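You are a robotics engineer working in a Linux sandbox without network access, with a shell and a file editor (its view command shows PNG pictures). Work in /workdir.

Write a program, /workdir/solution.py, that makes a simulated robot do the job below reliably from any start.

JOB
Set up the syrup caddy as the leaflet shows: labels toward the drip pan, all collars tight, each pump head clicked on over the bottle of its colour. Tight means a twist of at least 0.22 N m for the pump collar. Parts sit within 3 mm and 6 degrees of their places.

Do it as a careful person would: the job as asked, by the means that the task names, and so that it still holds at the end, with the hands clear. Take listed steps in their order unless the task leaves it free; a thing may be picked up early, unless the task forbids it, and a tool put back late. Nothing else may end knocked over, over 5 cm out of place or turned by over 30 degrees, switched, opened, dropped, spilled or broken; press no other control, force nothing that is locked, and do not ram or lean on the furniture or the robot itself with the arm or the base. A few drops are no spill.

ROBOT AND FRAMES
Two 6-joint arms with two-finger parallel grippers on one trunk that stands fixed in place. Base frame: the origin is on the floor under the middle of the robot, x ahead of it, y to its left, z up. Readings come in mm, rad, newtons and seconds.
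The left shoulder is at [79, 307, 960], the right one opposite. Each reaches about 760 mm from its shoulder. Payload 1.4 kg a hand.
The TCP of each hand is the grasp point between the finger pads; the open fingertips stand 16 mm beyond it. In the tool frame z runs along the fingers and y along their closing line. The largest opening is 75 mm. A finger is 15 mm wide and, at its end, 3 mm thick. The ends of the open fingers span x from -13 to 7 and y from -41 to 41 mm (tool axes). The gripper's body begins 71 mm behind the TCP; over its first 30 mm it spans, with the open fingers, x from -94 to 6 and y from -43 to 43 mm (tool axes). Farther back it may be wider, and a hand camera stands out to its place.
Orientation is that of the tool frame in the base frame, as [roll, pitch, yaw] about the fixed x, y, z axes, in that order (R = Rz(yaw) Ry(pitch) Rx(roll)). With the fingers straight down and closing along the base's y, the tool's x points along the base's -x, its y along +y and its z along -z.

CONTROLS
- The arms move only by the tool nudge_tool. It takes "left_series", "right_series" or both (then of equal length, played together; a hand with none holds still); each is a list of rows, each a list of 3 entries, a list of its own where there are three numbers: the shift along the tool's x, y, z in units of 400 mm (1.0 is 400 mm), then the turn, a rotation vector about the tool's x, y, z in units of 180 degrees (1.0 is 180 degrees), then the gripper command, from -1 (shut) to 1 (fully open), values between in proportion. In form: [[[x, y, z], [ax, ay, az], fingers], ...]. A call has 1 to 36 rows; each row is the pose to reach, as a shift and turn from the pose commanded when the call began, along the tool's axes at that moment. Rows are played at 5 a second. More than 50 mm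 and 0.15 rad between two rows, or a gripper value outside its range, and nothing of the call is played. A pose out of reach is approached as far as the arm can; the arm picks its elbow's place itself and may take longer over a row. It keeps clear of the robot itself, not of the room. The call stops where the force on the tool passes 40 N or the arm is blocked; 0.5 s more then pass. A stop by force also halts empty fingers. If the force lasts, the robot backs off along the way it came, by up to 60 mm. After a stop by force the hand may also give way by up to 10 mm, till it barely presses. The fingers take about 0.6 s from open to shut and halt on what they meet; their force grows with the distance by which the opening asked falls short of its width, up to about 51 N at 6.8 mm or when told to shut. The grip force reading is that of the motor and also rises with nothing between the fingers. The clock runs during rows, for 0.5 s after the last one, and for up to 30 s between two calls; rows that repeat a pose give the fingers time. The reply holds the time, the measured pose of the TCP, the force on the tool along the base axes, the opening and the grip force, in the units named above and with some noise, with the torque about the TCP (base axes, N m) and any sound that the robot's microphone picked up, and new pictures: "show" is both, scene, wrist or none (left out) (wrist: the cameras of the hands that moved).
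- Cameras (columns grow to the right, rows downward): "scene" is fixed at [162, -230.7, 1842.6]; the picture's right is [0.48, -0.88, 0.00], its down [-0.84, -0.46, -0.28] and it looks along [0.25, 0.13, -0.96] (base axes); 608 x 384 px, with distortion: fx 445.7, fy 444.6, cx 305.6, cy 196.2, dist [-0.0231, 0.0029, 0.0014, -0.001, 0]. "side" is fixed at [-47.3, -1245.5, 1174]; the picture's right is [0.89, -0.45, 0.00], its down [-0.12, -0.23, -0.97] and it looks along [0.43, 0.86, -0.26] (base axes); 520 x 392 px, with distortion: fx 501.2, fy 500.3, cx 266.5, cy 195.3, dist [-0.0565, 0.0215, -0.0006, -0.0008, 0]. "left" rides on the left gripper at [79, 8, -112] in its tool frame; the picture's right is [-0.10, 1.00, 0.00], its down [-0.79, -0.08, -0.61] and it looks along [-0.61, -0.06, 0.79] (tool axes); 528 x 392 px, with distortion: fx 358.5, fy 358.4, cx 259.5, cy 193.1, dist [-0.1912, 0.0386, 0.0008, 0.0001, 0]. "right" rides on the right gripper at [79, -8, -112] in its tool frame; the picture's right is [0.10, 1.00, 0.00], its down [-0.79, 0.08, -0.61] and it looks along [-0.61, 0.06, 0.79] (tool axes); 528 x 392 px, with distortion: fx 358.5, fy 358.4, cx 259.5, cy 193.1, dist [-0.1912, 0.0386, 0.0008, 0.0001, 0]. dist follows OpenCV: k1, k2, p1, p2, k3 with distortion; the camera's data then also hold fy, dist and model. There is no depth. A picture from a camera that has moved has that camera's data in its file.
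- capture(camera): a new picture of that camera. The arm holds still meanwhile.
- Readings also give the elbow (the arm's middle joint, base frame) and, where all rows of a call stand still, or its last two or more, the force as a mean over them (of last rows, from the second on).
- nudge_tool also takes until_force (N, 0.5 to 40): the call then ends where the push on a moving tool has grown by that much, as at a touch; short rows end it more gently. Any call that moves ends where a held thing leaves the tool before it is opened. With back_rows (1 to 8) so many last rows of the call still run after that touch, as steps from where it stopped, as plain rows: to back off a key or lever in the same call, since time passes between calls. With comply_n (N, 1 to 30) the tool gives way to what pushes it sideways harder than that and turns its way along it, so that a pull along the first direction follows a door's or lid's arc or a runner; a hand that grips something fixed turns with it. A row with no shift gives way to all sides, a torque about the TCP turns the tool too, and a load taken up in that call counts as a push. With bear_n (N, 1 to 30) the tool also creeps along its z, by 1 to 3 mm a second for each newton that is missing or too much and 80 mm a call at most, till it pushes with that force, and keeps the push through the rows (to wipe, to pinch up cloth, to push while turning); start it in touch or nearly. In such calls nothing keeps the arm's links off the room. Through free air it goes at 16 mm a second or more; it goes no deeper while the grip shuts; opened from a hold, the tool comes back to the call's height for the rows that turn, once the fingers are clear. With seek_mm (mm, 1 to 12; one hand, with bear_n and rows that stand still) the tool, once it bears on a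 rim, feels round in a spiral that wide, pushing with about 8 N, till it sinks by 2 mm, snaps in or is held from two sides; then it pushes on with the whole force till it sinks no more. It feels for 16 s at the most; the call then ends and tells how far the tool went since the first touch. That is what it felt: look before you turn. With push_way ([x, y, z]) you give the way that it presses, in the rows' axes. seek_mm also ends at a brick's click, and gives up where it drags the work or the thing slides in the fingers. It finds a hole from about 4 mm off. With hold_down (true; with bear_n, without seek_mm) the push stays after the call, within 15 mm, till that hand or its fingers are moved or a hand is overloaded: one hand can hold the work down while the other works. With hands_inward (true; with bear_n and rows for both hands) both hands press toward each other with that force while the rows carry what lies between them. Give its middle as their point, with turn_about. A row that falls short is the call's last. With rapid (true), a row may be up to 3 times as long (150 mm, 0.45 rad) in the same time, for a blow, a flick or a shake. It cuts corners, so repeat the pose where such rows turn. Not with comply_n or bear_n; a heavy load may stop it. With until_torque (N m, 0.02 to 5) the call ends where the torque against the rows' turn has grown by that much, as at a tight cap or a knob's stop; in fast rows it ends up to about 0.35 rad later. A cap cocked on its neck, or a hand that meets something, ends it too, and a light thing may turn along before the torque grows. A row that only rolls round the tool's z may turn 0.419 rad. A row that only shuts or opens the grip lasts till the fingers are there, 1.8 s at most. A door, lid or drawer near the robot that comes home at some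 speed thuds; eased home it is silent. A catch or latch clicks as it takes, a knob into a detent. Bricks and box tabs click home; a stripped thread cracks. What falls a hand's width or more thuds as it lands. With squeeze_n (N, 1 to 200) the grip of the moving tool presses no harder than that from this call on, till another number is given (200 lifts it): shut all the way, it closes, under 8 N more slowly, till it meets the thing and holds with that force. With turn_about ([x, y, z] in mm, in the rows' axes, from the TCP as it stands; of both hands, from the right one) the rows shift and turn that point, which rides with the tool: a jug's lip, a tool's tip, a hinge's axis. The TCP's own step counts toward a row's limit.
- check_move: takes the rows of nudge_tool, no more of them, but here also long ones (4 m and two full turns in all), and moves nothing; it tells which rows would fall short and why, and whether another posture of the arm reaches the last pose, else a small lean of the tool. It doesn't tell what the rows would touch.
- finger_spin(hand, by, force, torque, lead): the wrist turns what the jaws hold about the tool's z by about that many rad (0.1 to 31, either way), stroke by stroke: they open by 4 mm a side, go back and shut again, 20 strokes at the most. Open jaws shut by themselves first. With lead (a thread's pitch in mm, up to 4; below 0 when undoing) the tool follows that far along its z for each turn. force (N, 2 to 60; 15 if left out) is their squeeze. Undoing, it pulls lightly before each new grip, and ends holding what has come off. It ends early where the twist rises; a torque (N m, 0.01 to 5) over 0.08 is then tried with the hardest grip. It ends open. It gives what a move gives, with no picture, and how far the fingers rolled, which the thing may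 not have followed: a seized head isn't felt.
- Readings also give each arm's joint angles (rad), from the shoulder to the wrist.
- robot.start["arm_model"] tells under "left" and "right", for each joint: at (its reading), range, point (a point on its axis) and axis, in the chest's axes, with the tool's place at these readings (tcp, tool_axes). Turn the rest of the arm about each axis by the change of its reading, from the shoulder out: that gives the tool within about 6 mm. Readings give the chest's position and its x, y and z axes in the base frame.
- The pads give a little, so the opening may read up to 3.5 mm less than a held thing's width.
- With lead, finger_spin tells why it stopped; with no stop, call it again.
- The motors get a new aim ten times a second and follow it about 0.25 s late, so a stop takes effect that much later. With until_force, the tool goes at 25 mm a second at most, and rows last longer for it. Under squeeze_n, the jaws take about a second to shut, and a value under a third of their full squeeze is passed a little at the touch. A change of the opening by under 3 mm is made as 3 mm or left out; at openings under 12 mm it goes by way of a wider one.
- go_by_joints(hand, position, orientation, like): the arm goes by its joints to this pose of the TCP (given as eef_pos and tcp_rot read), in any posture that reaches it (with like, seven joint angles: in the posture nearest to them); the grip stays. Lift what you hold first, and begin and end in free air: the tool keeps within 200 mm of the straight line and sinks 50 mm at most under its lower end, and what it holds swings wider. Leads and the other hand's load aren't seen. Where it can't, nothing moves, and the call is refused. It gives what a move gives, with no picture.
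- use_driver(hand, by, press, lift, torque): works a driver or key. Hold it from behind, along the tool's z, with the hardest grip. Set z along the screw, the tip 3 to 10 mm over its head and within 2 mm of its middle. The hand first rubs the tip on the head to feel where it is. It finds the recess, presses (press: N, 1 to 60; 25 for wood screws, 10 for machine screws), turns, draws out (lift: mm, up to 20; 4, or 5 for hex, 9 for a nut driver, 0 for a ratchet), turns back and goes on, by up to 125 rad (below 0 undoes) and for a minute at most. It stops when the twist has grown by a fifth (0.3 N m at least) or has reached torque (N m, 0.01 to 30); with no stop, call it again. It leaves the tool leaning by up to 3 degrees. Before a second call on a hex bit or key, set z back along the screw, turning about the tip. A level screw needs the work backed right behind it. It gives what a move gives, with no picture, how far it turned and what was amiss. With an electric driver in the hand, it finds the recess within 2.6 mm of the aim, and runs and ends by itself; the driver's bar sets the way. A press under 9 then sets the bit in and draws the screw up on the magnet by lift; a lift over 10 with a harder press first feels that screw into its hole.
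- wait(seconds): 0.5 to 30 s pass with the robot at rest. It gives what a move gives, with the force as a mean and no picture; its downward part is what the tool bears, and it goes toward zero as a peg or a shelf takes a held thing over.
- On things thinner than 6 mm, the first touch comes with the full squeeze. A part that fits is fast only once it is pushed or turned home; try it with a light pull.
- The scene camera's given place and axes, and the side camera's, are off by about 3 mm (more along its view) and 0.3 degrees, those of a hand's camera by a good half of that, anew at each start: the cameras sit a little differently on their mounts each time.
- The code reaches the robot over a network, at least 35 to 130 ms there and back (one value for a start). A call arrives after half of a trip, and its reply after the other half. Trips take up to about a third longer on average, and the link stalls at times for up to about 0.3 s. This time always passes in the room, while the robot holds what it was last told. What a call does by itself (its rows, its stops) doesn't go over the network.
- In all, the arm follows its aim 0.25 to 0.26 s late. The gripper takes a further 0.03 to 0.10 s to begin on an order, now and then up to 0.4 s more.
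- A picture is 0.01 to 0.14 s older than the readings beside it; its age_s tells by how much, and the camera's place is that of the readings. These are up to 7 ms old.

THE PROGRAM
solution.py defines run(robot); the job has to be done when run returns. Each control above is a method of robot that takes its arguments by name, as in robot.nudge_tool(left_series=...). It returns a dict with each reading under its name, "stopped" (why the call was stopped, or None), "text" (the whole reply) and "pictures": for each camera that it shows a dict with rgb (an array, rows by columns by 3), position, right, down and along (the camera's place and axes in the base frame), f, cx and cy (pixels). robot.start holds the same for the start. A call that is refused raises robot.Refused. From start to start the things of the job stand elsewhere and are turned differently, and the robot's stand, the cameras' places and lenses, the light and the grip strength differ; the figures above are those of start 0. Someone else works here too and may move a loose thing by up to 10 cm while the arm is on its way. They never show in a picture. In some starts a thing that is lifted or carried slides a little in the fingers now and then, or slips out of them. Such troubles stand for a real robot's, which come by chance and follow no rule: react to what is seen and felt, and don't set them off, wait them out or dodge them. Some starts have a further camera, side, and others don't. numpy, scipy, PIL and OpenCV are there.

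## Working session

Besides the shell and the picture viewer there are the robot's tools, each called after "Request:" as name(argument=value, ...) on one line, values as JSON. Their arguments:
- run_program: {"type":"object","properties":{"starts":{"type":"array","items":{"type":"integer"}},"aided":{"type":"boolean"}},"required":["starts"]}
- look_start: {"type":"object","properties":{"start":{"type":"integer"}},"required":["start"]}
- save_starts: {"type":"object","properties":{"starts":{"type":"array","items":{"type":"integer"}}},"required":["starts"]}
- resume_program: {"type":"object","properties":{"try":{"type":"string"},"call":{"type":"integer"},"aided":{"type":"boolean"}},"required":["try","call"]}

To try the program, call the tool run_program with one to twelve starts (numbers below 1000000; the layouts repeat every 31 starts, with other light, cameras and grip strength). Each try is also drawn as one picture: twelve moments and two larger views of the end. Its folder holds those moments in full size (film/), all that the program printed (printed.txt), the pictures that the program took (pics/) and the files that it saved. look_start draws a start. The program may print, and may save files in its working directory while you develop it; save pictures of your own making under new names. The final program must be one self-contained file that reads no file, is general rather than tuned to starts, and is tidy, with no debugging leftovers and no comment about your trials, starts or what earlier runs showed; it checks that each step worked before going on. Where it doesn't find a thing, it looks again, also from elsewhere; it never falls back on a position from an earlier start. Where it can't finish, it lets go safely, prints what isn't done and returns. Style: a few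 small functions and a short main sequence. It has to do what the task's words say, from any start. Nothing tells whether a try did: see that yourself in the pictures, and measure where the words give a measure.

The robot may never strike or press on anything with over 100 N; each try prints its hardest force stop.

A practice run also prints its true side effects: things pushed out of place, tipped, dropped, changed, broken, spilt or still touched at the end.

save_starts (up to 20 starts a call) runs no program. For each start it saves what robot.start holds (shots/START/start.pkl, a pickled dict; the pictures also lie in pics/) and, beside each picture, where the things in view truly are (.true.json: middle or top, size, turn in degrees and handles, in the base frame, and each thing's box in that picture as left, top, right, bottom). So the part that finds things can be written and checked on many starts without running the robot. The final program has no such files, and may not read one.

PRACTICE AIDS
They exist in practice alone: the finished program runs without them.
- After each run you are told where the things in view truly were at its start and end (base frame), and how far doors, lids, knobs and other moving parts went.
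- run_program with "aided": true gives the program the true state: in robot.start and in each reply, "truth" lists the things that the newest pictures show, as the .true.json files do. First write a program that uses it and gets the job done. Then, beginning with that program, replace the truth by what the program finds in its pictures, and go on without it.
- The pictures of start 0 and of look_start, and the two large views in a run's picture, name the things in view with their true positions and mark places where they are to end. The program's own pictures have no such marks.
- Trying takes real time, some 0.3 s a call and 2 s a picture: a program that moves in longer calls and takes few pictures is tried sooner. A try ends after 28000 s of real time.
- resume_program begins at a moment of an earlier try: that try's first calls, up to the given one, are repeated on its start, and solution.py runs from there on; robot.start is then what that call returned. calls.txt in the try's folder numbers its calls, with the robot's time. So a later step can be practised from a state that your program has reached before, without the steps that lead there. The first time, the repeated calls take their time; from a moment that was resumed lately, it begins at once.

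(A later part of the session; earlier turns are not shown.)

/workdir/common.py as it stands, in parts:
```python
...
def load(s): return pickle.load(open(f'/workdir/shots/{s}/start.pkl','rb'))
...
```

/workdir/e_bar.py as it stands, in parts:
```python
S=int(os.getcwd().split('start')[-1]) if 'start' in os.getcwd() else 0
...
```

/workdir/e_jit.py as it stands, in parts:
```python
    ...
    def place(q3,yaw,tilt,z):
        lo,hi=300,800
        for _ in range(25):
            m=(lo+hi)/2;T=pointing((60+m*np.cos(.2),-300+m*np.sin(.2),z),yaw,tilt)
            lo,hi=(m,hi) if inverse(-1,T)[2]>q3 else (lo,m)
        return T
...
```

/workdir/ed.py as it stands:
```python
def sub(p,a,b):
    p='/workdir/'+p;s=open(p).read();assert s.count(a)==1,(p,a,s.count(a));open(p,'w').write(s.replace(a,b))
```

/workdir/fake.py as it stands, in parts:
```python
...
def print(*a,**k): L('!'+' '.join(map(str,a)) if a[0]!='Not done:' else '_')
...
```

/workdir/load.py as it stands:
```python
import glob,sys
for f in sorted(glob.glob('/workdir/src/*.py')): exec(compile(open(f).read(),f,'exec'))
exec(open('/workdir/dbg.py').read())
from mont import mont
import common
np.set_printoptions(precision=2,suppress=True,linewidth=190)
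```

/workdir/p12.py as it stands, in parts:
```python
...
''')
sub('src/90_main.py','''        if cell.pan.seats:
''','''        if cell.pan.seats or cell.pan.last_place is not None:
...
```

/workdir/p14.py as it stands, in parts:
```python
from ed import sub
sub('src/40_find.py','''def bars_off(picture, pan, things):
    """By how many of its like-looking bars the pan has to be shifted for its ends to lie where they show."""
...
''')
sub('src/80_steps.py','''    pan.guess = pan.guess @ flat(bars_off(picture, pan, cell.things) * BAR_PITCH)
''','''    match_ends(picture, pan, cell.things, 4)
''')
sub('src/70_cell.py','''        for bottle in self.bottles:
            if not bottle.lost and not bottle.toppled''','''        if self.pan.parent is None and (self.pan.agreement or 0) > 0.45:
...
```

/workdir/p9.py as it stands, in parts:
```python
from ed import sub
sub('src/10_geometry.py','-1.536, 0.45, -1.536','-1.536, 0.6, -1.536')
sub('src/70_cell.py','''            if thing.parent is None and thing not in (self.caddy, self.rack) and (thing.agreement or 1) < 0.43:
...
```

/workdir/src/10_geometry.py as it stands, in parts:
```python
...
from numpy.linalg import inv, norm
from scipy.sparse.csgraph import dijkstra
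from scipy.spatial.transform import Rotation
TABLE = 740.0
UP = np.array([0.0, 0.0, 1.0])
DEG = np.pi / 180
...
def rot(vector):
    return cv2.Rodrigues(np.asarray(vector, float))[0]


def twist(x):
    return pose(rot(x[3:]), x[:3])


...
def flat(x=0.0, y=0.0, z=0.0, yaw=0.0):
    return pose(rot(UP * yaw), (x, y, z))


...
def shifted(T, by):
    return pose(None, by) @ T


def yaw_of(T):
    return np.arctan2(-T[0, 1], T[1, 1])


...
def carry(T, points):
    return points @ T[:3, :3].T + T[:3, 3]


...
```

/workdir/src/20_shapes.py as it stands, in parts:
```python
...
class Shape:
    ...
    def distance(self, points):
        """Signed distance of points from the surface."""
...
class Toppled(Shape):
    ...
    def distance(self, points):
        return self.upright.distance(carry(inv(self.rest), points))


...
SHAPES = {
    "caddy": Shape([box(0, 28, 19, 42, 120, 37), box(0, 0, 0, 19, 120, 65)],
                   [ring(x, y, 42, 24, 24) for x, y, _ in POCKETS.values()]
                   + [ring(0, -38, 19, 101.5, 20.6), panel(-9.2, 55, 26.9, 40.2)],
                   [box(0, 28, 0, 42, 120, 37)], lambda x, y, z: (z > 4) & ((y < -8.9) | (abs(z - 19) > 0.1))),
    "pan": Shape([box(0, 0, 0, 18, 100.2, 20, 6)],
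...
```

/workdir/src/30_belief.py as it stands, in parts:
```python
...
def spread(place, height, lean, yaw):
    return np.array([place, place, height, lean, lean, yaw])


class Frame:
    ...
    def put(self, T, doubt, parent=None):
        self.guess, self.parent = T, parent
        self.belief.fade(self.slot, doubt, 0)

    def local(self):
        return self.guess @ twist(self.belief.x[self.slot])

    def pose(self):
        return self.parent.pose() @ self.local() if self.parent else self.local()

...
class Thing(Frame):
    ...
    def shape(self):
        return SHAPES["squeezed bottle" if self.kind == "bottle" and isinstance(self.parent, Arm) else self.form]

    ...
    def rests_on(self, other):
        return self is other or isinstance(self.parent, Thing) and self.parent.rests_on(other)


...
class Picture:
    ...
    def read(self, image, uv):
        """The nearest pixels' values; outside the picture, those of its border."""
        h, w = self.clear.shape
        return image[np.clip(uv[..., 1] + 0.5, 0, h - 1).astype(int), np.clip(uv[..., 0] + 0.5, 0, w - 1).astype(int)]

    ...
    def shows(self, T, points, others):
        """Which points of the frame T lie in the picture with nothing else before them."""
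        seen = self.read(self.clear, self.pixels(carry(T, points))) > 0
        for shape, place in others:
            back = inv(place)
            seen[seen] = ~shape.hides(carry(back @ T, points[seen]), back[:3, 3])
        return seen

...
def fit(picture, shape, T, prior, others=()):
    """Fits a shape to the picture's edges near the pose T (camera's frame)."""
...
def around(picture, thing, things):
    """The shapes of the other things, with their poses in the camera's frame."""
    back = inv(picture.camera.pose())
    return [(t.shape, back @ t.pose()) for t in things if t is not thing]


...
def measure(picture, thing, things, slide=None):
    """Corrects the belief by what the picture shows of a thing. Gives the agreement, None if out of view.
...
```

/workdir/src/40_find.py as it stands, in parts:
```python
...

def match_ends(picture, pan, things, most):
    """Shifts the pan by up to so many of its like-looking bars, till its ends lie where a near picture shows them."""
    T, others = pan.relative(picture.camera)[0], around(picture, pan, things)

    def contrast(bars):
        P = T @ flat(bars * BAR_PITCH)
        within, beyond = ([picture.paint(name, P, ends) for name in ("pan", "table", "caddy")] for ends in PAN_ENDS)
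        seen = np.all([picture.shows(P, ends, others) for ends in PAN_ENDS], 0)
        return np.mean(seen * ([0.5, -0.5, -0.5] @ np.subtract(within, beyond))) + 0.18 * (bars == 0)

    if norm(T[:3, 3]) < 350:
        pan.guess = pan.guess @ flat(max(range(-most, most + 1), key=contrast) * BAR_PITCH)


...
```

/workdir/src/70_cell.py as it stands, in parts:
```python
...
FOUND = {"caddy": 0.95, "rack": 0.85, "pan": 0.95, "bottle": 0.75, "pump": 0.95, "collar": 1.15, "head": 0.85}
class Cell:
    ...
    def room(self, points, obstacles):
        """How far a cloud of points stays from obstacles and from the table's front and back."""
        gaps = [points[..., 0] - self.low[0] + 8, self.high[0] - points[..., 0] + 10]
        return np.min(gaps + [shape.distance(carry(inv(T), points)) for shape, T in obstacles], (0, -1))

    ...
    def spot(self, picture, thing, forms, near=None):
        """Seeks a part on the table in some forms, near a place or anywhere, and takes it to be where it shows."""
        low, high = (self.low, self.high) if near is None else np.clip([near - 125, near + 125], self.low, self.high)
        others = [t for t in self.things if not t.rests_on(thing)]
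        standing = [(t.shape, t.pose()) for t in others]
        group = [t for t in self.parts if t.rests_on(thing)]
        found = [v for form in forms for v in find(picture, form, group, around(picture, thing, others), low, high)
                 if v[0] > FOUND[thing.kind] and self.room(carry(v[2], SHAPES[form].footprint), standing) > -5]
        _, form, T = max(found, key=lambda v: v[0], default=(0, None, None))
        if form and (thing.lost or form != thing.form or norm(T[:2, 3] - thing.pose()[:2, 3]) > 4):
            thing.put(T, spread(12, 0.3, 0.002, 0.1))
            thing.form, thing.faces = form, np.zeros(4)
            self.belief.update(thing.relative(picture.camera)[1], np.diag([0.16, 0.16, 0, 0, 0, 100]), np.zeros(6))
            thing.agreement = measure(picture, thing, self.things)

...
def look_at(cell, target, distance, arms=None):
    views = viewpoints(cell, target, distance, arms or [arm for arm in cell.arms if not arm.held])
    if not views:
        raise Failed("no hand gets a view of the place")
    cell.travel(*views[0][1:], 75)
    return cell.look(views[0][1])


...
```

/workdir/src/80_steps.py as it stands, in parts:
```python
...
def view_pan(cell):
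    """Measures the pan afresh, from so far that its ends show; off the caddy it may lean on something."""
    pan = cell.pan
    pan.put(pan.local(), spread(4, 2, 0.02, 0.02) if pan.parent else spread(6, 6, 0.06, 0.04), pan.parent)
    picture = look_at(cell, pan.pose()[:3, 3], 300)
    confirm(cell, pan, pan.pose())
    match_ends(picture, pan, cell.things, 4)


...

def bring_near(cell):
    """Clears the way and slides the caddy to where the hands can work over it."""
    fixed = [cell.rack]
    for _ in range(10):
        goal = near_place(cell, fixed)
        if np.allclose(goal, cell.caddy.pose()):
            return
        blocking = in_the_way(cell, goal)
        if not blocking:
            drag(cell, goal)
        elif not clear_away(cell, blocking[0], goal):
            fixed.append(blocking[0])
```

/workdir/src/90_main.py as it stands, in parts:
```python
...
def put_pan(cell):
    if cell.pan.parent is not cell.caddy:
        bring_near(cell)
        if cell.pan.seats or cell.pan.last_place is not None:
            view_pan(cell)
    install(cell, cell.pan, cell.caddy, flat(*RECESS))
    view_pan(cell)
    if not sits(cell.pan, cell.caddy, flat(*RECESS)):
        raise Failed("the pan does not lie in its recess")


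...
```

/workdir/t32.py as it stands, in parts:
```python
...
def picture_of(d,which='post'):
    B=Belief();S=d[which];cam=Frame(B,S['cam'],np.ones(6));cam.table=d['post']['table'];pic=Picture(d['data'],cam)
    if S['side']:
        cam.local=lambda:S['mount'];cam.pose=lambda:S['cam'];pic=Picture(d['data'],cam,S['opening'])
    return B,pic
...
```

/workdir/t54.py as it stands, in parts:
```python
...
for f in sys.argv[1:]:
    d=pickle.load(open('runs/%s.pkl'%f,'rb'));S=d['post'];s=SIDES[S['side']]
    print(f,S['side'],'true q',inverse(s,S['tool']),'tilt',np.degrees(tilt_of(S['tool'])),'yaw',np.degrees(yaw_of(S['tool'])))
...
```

View /workdir/view/a.png

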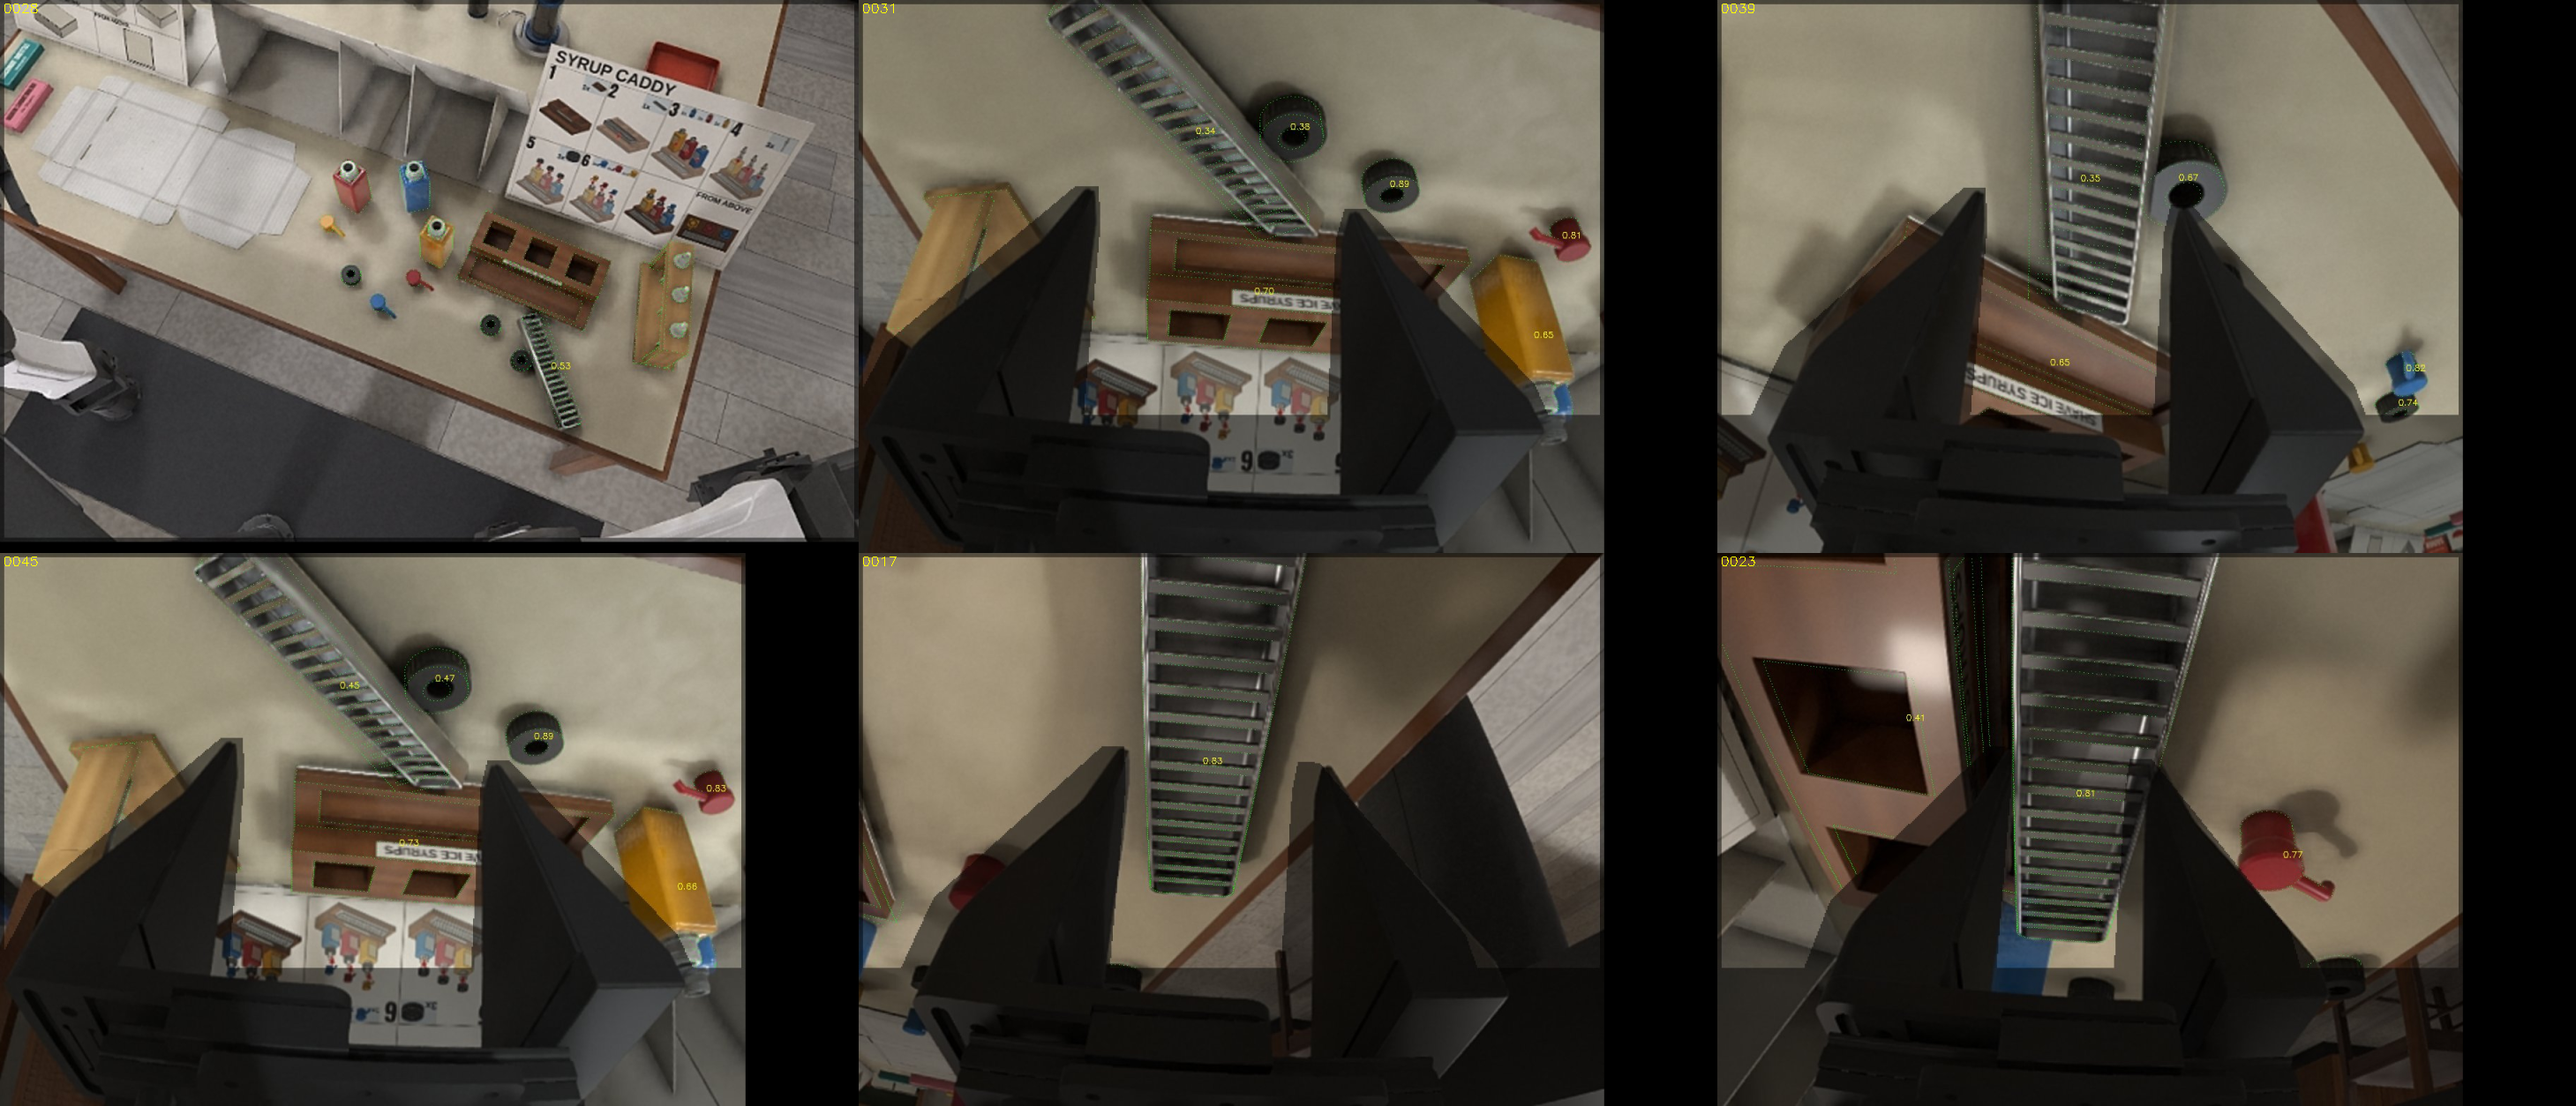

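```bash
cd /workdir; cat > t107.py <<'E'
exec(open('/workdir/t32.py').read().split("class C")[0])
def show(T): 
    e=Rotation.from_matrix(T[:3,:3]).as_euler('xyz',degrees=True);return np.r_[carry(T,UP*9),e].round(1)
for n in (31,36,45,54,39,48):
    d=pickle.load(open('runs/047_start62/o/%04d.pkl'%n,'rb'));S=d['pre'];B,pic=picture_of(d);back=inv(d['post']['cam'])
    P=[t for t in S['things'] if t[0]=='pan'][0][2];others=[(SHAPES[k],back@T) for k,c,T,*_ in d['post']['things'] if k!='pan']
    out=[]
    for roll in (0,-15,15,-28,28):
        for pitch in (0,-5,5):
            L=pose(rot([0,pitch*DEG,0])@rot([roll*DEG,0,0]));L=shifted(L,-UP*carry(L,SHAPES['pan'].hulls[0])[:,2].min())
            f=fit(pic,SHAPES['pan'],back@P@L,np.diag(spread(6,3,.05,.04)**2),others)
            if f: out.append((round(f.agreement,2),roll,pitch,show(P@L@twist(f.twist))))
    out.sort(key=lambda v:-v[0]);print(n,'start',show(P))
    for o in out[:4]: print('   ',*o)
E
time python3 t107.py
```

```text
31 start [ 373.5 -303.6  749.     0.    -0.    37.1]
    0.69 15 -5 [ 367.2 -299.8  757.    23.1    0.8   39.5]
    0.69 28 -5 [ 368.  -300.1  756.3   26.5   -0.1   39.8]
    0.68 28 0 [ 374.4 -292.3  758.3   24.4    0.5   39.5]
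    0.62 15 5 [ 371.8 -294.   760.5   18.4    4.3   36.2]
36 start [ 372.7 -303.2  749.     0.    -0.    36.7]
    0.72 15 -5 [ 367.1 -299.4  757.    23.6    0.3   39.6]
    0.71 28 0 [ 366.2 -299.   757.1   26.3    1.8   39.2]
    0.7 15 0 [ 368.4 -299.6  755.6   22.7    0.4   39.3]
    0.66 15 5 [ 364.8 -299.9  758.5   20.     4.    36.5]
45 start [ 373.7 -303.6  749.     0.    -0.    37.1]
    0.72 28 0 [ 367.5 -298.4  757.    26.3    0.1   40.1]
    0.7 15 -5 [ 367.7 -298.7  756.8   23.5    0.4   39.1]
    0.7 15 5 [ 366.8 -299.6  758.2   23.3    1.2   39.2]
    0.7 28 -5 [ 368.9 -299.9  755.9   26.7   -0.1   39.7]
54 start [ 373.3 -302.8  749.     0.    -0.    36.6]
    0.69 15 -5 [ 367.6 -299.9  757.6   22.5    1.4   39.4]
    0.69 28 -5 [ 374.1 -290.6  759.6   27.3    0.3   40.2]
    0.66 28 0 [ 376.7 -293.   757.2   26.2    0.6   39.5]
    0.63 15 0 [ 369.3 -297.7  755.4   22.6    0.2   38.8]
39 start [ 374.2 -303.2  749.1    3.8   -0.1   35. ]
    0.79 15 -5 [ 369.2 -300.1  755.2   25.2   -0.4   40.1]
    0.78 28 0 [ 368.9 -300.2  755.8   26.3   -0.1   40.1]
    0.77 15 0 [ 370.3 -298.9  753.6   24.8   -0.6   40. ]
    0.75 28 -5 [ 368.2 -300.8  757.8   27.7    0.9   40.2]
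48 start [ 374.7 -303.5  750.3    4.9   -0.2   35.5]
    0.78 15 0 [ 370.2 -299.2  754.5   25.    -0.6   40.1]
    0.77 28 0 [ 369.4 -299.8  756.1   26.8    0.1   40.3]
    0.73 15 -5 [ 376.3 -293.4  758.6   22.8    1.6   39. ]
    0.73 15 5 [ 375.7 -296.4  761.4   23.5    2.3   40.5]
real	0m7.141s
user	0m12.621s
sys	0m0.175s
```

```bash
cd /workdir; grep -H -E "left the tool|left the fingers" runs/0{19,21,22,25,30,33,37,38,45}*/printed.txt runs/0{36,41,42,43,44,46,47}*/printed.txt | sed 's/printed.txt:Trouble in the step//; s/; the commanded.*//; s/runs\///' | cut -c1-150; ls -d runs/0{19,21,22,25,30,33,37,45}_* | wc -l; cat e_drop.py | head -50
```

```text
021_start63/printed.txt:put_pan: stopped in row 6 (left hand): the held thing left the tool
021_start63/printed.txt:put_pan: stopped in row 6 (left hand): the held thing left the tool
022_start117/printed.txt:put_pan: stopped in row 6 (right hand): the held thing left the tool
025_start202/ 'lay the drip pan in': stopped in row 15 (right hand): the held thing left the tool
025_start205/ 'stand the yellow bottle in': stopped in row 3 (left hand): the held thing left the tool
025_start206/ 'slide the caddy within reach': stopped in row 4 (left hand): the held thing left the tool
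025_start206/ 'click the blue head on': stopped in row 11 (left hand): the held thing left the tool
025_start206/ 'click the blue head on': the blue head has left the fingers
038_start243/ 'put a pump into the yellow bottle': stopped in row 1 (right hand): the held thing left the tool
045_start248/ 'stand the yellow bottle in': stopped in row 4 (right hand): the held thing left the tool
045_start255/ 'click the red head on': stopped in row 14 (left hand): the held thing left the tool
047_start62/ 'lay the drip pan in': stopped in row 21 (right hand): the held thing left the tool
96

def drop(cell,thing,h,rng,log):
    hold=cheapest(picks_of(cell,thing))
    if not hold: return say('no pick',thing.name)
    arm=hold.arm
    best=None
    for spots in free_spots(cell,thing):
        for spot in spots[:12]:
            c,P=stance(arm,thing,GRASPS[thing.kind][hold.grip],shifted(spot,UP*h),20,cell.obstacles(thing),60)
            room=cell.room(spot[None,:3,3]+UP*7,[(t.shape,t.pose()) for t in cell.things if t is not thing]+[(SHAPES['collar'],flat(*p,TABLE)) for p in log])
            if P is not None and (best is None or c-room/15<best[0]): best=c-room/15,P
    if not best: return say('no spot',thing.name)
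    pick(cell,thing,Move(0,arm,hold.grip,hold.pose,None,False))
    T=best[1]@inv(thing.local());a=rng.uniform(0,6.28);d=np.array([np.cos(a),np.sin(a),0])
    A,B=shifted(T,-25*d),shifted(T,25*d)
    if min(arm.slack(A),arm.slack(B))<0.05: A=B=T
    cell.travel(arm,A)
    at=thing.pose()[:3,3]
    arm.grip=min((arm.opening+5)/37.5-1,1);arm.held=None
    arm.send([arm.command@inv(A)@X for X in (shifted(A,(B-A)[:3,3]/2),B,B)])
    thing.lose();arm.robot.wait(seconds=1.5)
    rise(cell,arm)
    before=list(cell.truth)
    pic=cell.overview()
    mine=[x for x in SPY[0].truth if kind_of(x)==(thing.kind,thing.colour) and 'size' in x]
    new=[x for x in mine if all(norm(np.subtract(x['centre'],y['centre']))>5 for y in before if y['name']==x['name'] and 'centre' in y)]
    cell.truth=list(SPY[0].truth)
    if not new: return say('DROP',thing.name,h,'not seen')
    x=new[0];log.append(x['centre'][:2])
    say('DROP',thing.name,'h',h,'from',at.round(),'to',x['centre'],'tilt',x['tilt'],'yaw',x['yaw'],'z',x['foot_top_z'])
    def save(pic,arm,tag):
        pickle.dump(dict(post=snapshot(cell,pic.camera,arm),data=pic.data,truth=x,kind=thing.kind,colour=thing.colour),open('d/%04d_%s_%s.pkl'%(SPY[0].n,thing.kind,tag),'wb'))
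    save(pic,None,'scene')
    for dist in (340,230):
        try:
            pic=look_at(cell,np.r_[x['centre'][:2],TABLE+10],dist);save(pic,cell.active,str(dist))
        except Failed as e: say('XX',e)
def run(robot):
    os.makedirs('d',exist_ok=True);SPY[0]=Spy(robot);cell=Cell(SPY[0]);n=int(os.getcwd().split('start')[-1]);rng=np.random.default_rng(n)
    try:
        survey(cell);cell.overview();cell.truth=list(SPY[0].truth);log=[]
        H=[25,60,100,150]
        plan=[(t,H[(n+k)%4]) for k,t in enumerate(cell.heads+cell.collars)]+[(cell.pumps[0],130),(cell.pumps[1],130),(cell.pan,[60,100][n%2])]
        for thing,h in plan:
            try: drop(cell,thing,h,rng,log)
            except (Failed,robot.Refused) as e:
                say('XX',thing.name,e);free_hands(cell)
    except Exception: say(traceback.format_exc());raise
```

```bash
cd /workdir; head -30 src/10_geometry.py; cp -r src old/src_047; cat > p15.py <<'E'
from ed import sub
sub('src/10_geometry.py','from scipy.sparse.csgraph','from scipy.optimize import linprog\nfrom scipy.sparse.csgraph')
sub('src/40_find.py','''def match_ends(picture''','''def settled(T, obstacles):
    """The pose in which the pan comes to rest on what lies under its pose T on the table."""
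    grid = np.array([[[x, y, z] for z in range(45)] for x in range(-100, 101, 5) for y in range(-20, 21, 5)], float)
    solid = np.any([shape.distance(carry(inv(P) @ T, grid)) < 0 for shape, P in obstacles], 0)
    tops = (solid * grid[..., 2]).max(1)
    a, b, height = linprog([0, 0, 1], -grid[:, 1], -tops, bounds=(None, None)).x
    return T @ pose(rot([np.arctan(b), -np.arctan(a), 0]), UP * height)


def fit_aslant(picture, pan, things):
    """Measures a pan that may lie partly on other things, from the ways in which it could rest about its place."""
    T, back, others = pan.pose(), inv(picture.camera.pose()), around(picture, pan, things)
    obstacles, doubt = [(t.shape, t.pose()) for t in things if t is not pan], spread(5, 3, 0.06, 0.04)
    starts = [T] + [settled(flat(*T[:2, 3], TABLE, yaw_of(T)) @ flat(x, y), obstacles)
                    for x in (-10, 0, 10) for y in range(-14, 15, 7)]
    fits = [(found.agreement, S @ twist(found.twist)) for S in starts
            if (found := fit(picture, pan.shape, back @ S, np.diag(doubt ** 2), others))]
    if fits:
        pan.put(max(fits, key=lambda v: v[0])[1], doubt / 2)
        pan.agreement = measure(picture, pan, things)


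def match_ends(picture''')
sub('src/70_cell.py','''        """Seeks a part on the table in some forms, near a place or anywhere, and takes it to be where it shows."""
        low, high = (self.low, self.high) if near is None else np.clip([near - 125, near + 125], self.low, self.high)
        others = [t for t in self.things if not t.rests_on(thing)]
''','''        """Seeks a part on the table in some forms, near a place or anywhere, and takes it to be where it shows.

        A pan that has fallen may lie on other things, and then looks less like itself.
        """
        low, high = (self.low, self.high) if near is None else np.clip([near - 125, near + 125], self.low, self.high)
        aslant = thing is self.pan and thing.last_place is not None
        others = [t for t in self.things if not t.rests_on(thing) and not aslant]
''')
sub('src/70_cell.py','''                 if v[0] > FOUND[thing.kind] and self.room(carry(v[2], SHAPES[form].footprint), standing) > -5]''',
'''                 if v[0] > FOUND[thing.kind] - 0.3 * aslant
                 and self.room(carry(v[2], SHAPES[form].footprint), standing) > -5 - 40 * aslant]''')
sub('src/80_steps.py','''    """Measures the pan afresh, from so far that its ends show; off the caddy it may lean on something."""
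    pan = cell.pan
    pan.put(pan.local(), spread(4, 2, 0.02, 0.02) if pan.parent else spread(6, 6, 0.06, 0.04), pan.parent)
    picture = look_at(cell, pan.pose()[:3, 3], 300)
''','''    """Measures the pan afresh, from so far that its ends show."""
    pan = cell.pan
    pan.put(pan.local(), spread(4, 2, 0.02, 0.02) if pan.parent else spread(6, 6, 0.06, 0.04), pan.parent)
    picture = look_at(cell, pan.pose()[:3, 3], 300)
    if not pan.parent:
        fit_aslant(picture, pan, cell.things)
''')
sub('src/90_main.py','''        bring_near(cell)
        if cell.pan.seats or cell.pan.last_place is not None:
            view_pan(cell)
''','''        if cell.pan.seats or cell.pan.last_place is not None:
            view_pan(cell)
        bring_near(cell)
''')
E
python3 p15.py; cat > t108.py <<'E'
exec(open('/workdir/t32.py').read().split("class C")[0])
def show(T): 
    e=Rotation.from_matrix(T[:3,:3]).as_euler('xyz',degrees=True);return np.r_[carry(T,UP*9),e].round(1)
for f in ['047_start62/o/%04d'%n for n in (31,36,45,54)]+['043_start46/o/0088','043_start46/o/0097','044_start46/o/0084','044_start51/o/0096','043_start44/o/0088','043_start49/o/0063']:
    d=pickle.load(open('runs/%s.pkl'%f,'rb'));S=d['post'];B,pic=picture_of(d);pic.camera.guess=S['cam'];B.P[:]=0;ts=[]
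    for (k,c,T,*_),pre in zip(S['things'],d['pre']['things']):
        t=Thing(B,k,c);t.put(pre[2] if k=='pan' else T,np.ones(6)*1e-3);ts.append(t)
    pan=[t for t in ts if t.kind=='pan'][0];t0=time.time();a=show(pan.pose())
    fit_aslant(pic,pan,ts);match_ends(pic,pan,ts,4);print(f,a,show(pan.pose()),round(pan.agreement,2),'%.1fs'%(time.time()-t0))
E
python3 t108.py
```

```text
"""Sets up the syrup caddy: drip pan, bottles, pumps, collars and heads, in the leaflet's order.

Shape models of the parts are fitted to the pictures. One Kalman filter holds the poses of the parts
together with the errors of the arms and cameras. Every step is checked by sight or feel, and is
started afresh if it fails. The job itself is at the end of the file. Lengths are in mm, angles in rad.
"""
from collections import namedtuple
from contextlib import contextmanager, suppress
from functools import cached_property, partial

import cv2
import numpy as np
from numpy.linalg import inv, norm
from scipy.sparse.csgraph import dijkstra
from scipy.spatial.transform import Rotation

TABLE = 740.0
UP = np.array([0.0, 0.0, 1.0])
DEG = np.pi / 180


# ---------------------------------------------------------------- poses

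def pose(turn=None, place=(0, 0, 0)):
    T = np.eye(4)
    T[:3, 3] = place
    if turn is not None:
        T[:3, :3] = turn
    return T

047_start62/o/0031 [ 373.5 -303.6  749.     0.    -0.    37.1] [ 367.9 -299.3  756.2   24.2   -0.1   39.9] 0.71 1.8s
047_start62/o/0036 [ 372.7 -303.2  749.     0.    -0.    36.7] [ 367.1 -298.4  756.6   26.5   -0.2   40.2] 0.72 1.5s
047_start62/o/0045 [ 373.7 -303.6  749.     0.    -0.    37.1] [ 367.7 -299.1  757.    24.6    0.3   39.8] 0.72 1.6s
047_start62/o/0054 [ 373.3 -302.8  749.     0.    -0.    36.6] [ 368.9 -297.9  755.8   26.7   -0.4   40.4] 0.71 1.6s
043_start46/o/0088 [ 431.1 -236.4  749.     0.     0.    60.6] [ 436.4 -224.6  757.6   -5.9   -4.9   59.5] 0.75 1.4s
043_start46/o/0097 [ 430.4 -235.1  749.     0.     0.    59.7] [ 436.5 -224.7  757.4   -6.    -5.    59.6] 0.76 1.4s
044_start46/o/0084 [ 424.8 -241.6  749.1   -0.    -0.    60. ] [ 435.3 -223.6  756.1   -2.5   -5.4   60.7] 0.75 1.3s
044_start51/o/0096 [522.8 -62.6 761.1   0.   -0.2  89.3] [520.  -45.6 765.2  -1.1  -2.1  90.9] 0.72 1.4s
043_start44/o/0088 [398.6  50.6 748.9  -0.    0.   59.1] [386.8  31.  747.8   0.8  -0.4  58.8] 0.8 1.0s
043_start49/o/0063 [ 377.7 -131.   749.    -0.    -0.    59.4] [ 388.  -113.7  750.     0.3    1.9   58.7] 0.82 1.1s
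```

```bash
cd /workdir && ls && ls old | tail -20 && wc -l src/*.py && cat mk.sh
```

```text
__pycache__
both.sh
cal009.pkl
common.py
dbg.py
dbg_run.py
e1.py
e10.py
e11.py
e12.py
e13.py
e2.py
e3.py
e4.py
e5.py
e6.py
e7.py
e8.py
e9.py
e_bar.py
e_dip.py
e_drop.py
e_jit.py
e_label.py
e_p238.py
e_pan.py
e_right.py
e_short.py
e_slide.py
ed.py
f.sh
fake.py
fault.py
k0.py
kin.py
lib0.py
load.py
mk.sh
mont.py
old
p1.py
p10.py
p11.py
p12.py
p13.py
p14.py
p15.py
p2.py
p3.py
p4.py
p5.py
p6.py
p7.py
p8.py
p9.py
pair0.pkl
pair1.pkl
pans.pkl
pans_res.pkl
pics
refit.py
runs
shots
show.py
solution.py
src
start0
t1.py
t10.py
t100.py
t101.py
t102.py
t103.py
t104.py
t105.py
t106.py
t107.py
t108.py
t11.py
t12.py
t13.py
t14.py
t15.py
t16.py
t17.py
t18.py
t19.py
t2.py
t20.py
t21.py
t22.py
t23.py
t24.py
t25.py
t26.py
t27.py
t28.py
t29.py
t3.py
t30.py
t31.py
t32.py
t33.py
t34.py
t35.py
t36.py
t37.py
t38.py
t39.py
t4.py
t40.py
t41.py
t42.py
t43.py
t44.py
t45.py
t46.py
t47.py
t48.py
t49.py
t5.py
t50.py
t51.py
t52.py
t53.py
t54.py
t55.py
t56.py
t57.py
t58.py
t59.py
t6.py
t60.py
t61.py
t62.py
t63.py
t7.py
t70.py
t71.py
t72.py
t73.py
t74.py
t75.py
t76.py
t77.py
t78.py
t79.py
t8.py
t80.py
t81.py
t82.py
t83.py
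t84.py
t85.py
t86.py
t87.py
t88.py
t89.py
t9.py
t90.py
t91.py
t92.py
t93.py
t94.py
t95.py
t96.py
t97.py
t98.py
t99.py
t9lib.py
v206.png
v70.png
view
vis.py
zoom.py
dbg_0130.py
solution_025.py
solution_030.py
solution_033.py
solution_037.py
solution_045.py
src_0130
src_019
src_021
src_022
src_023
src_024
src_025
src_030
src_033
src_037
src_045
src_047
  130 src/10_geometry.py
  146 src/20_shapes.py
  297 src/30_belief.py
  196 src/40_find.py
  168 src/50_arm.py
  119 src/60_plan.py
  257 src/70_cell.py
  125 src/75_moves.py
  579 src/80_steps.py
   56 src/85_recover.py
   85 src/90_main.py
 2158 total
#!/bin/bash
# ./mk.sh eN.py : experiment build (no main);  ./mk.sh dbg : main + logging;  ./mk.sh : final build
if [ "$1" = dbg ]; then cat src/*.py dbg.py dbg_run.py > solution.py
elif [ -n "$1" ]; then cat src/[1-8]*.py dbg.py $1 > solution.py; else cat src/*.py > solution.py; fi
python3 -m py_compile solution.py && wc -l solution.py
```

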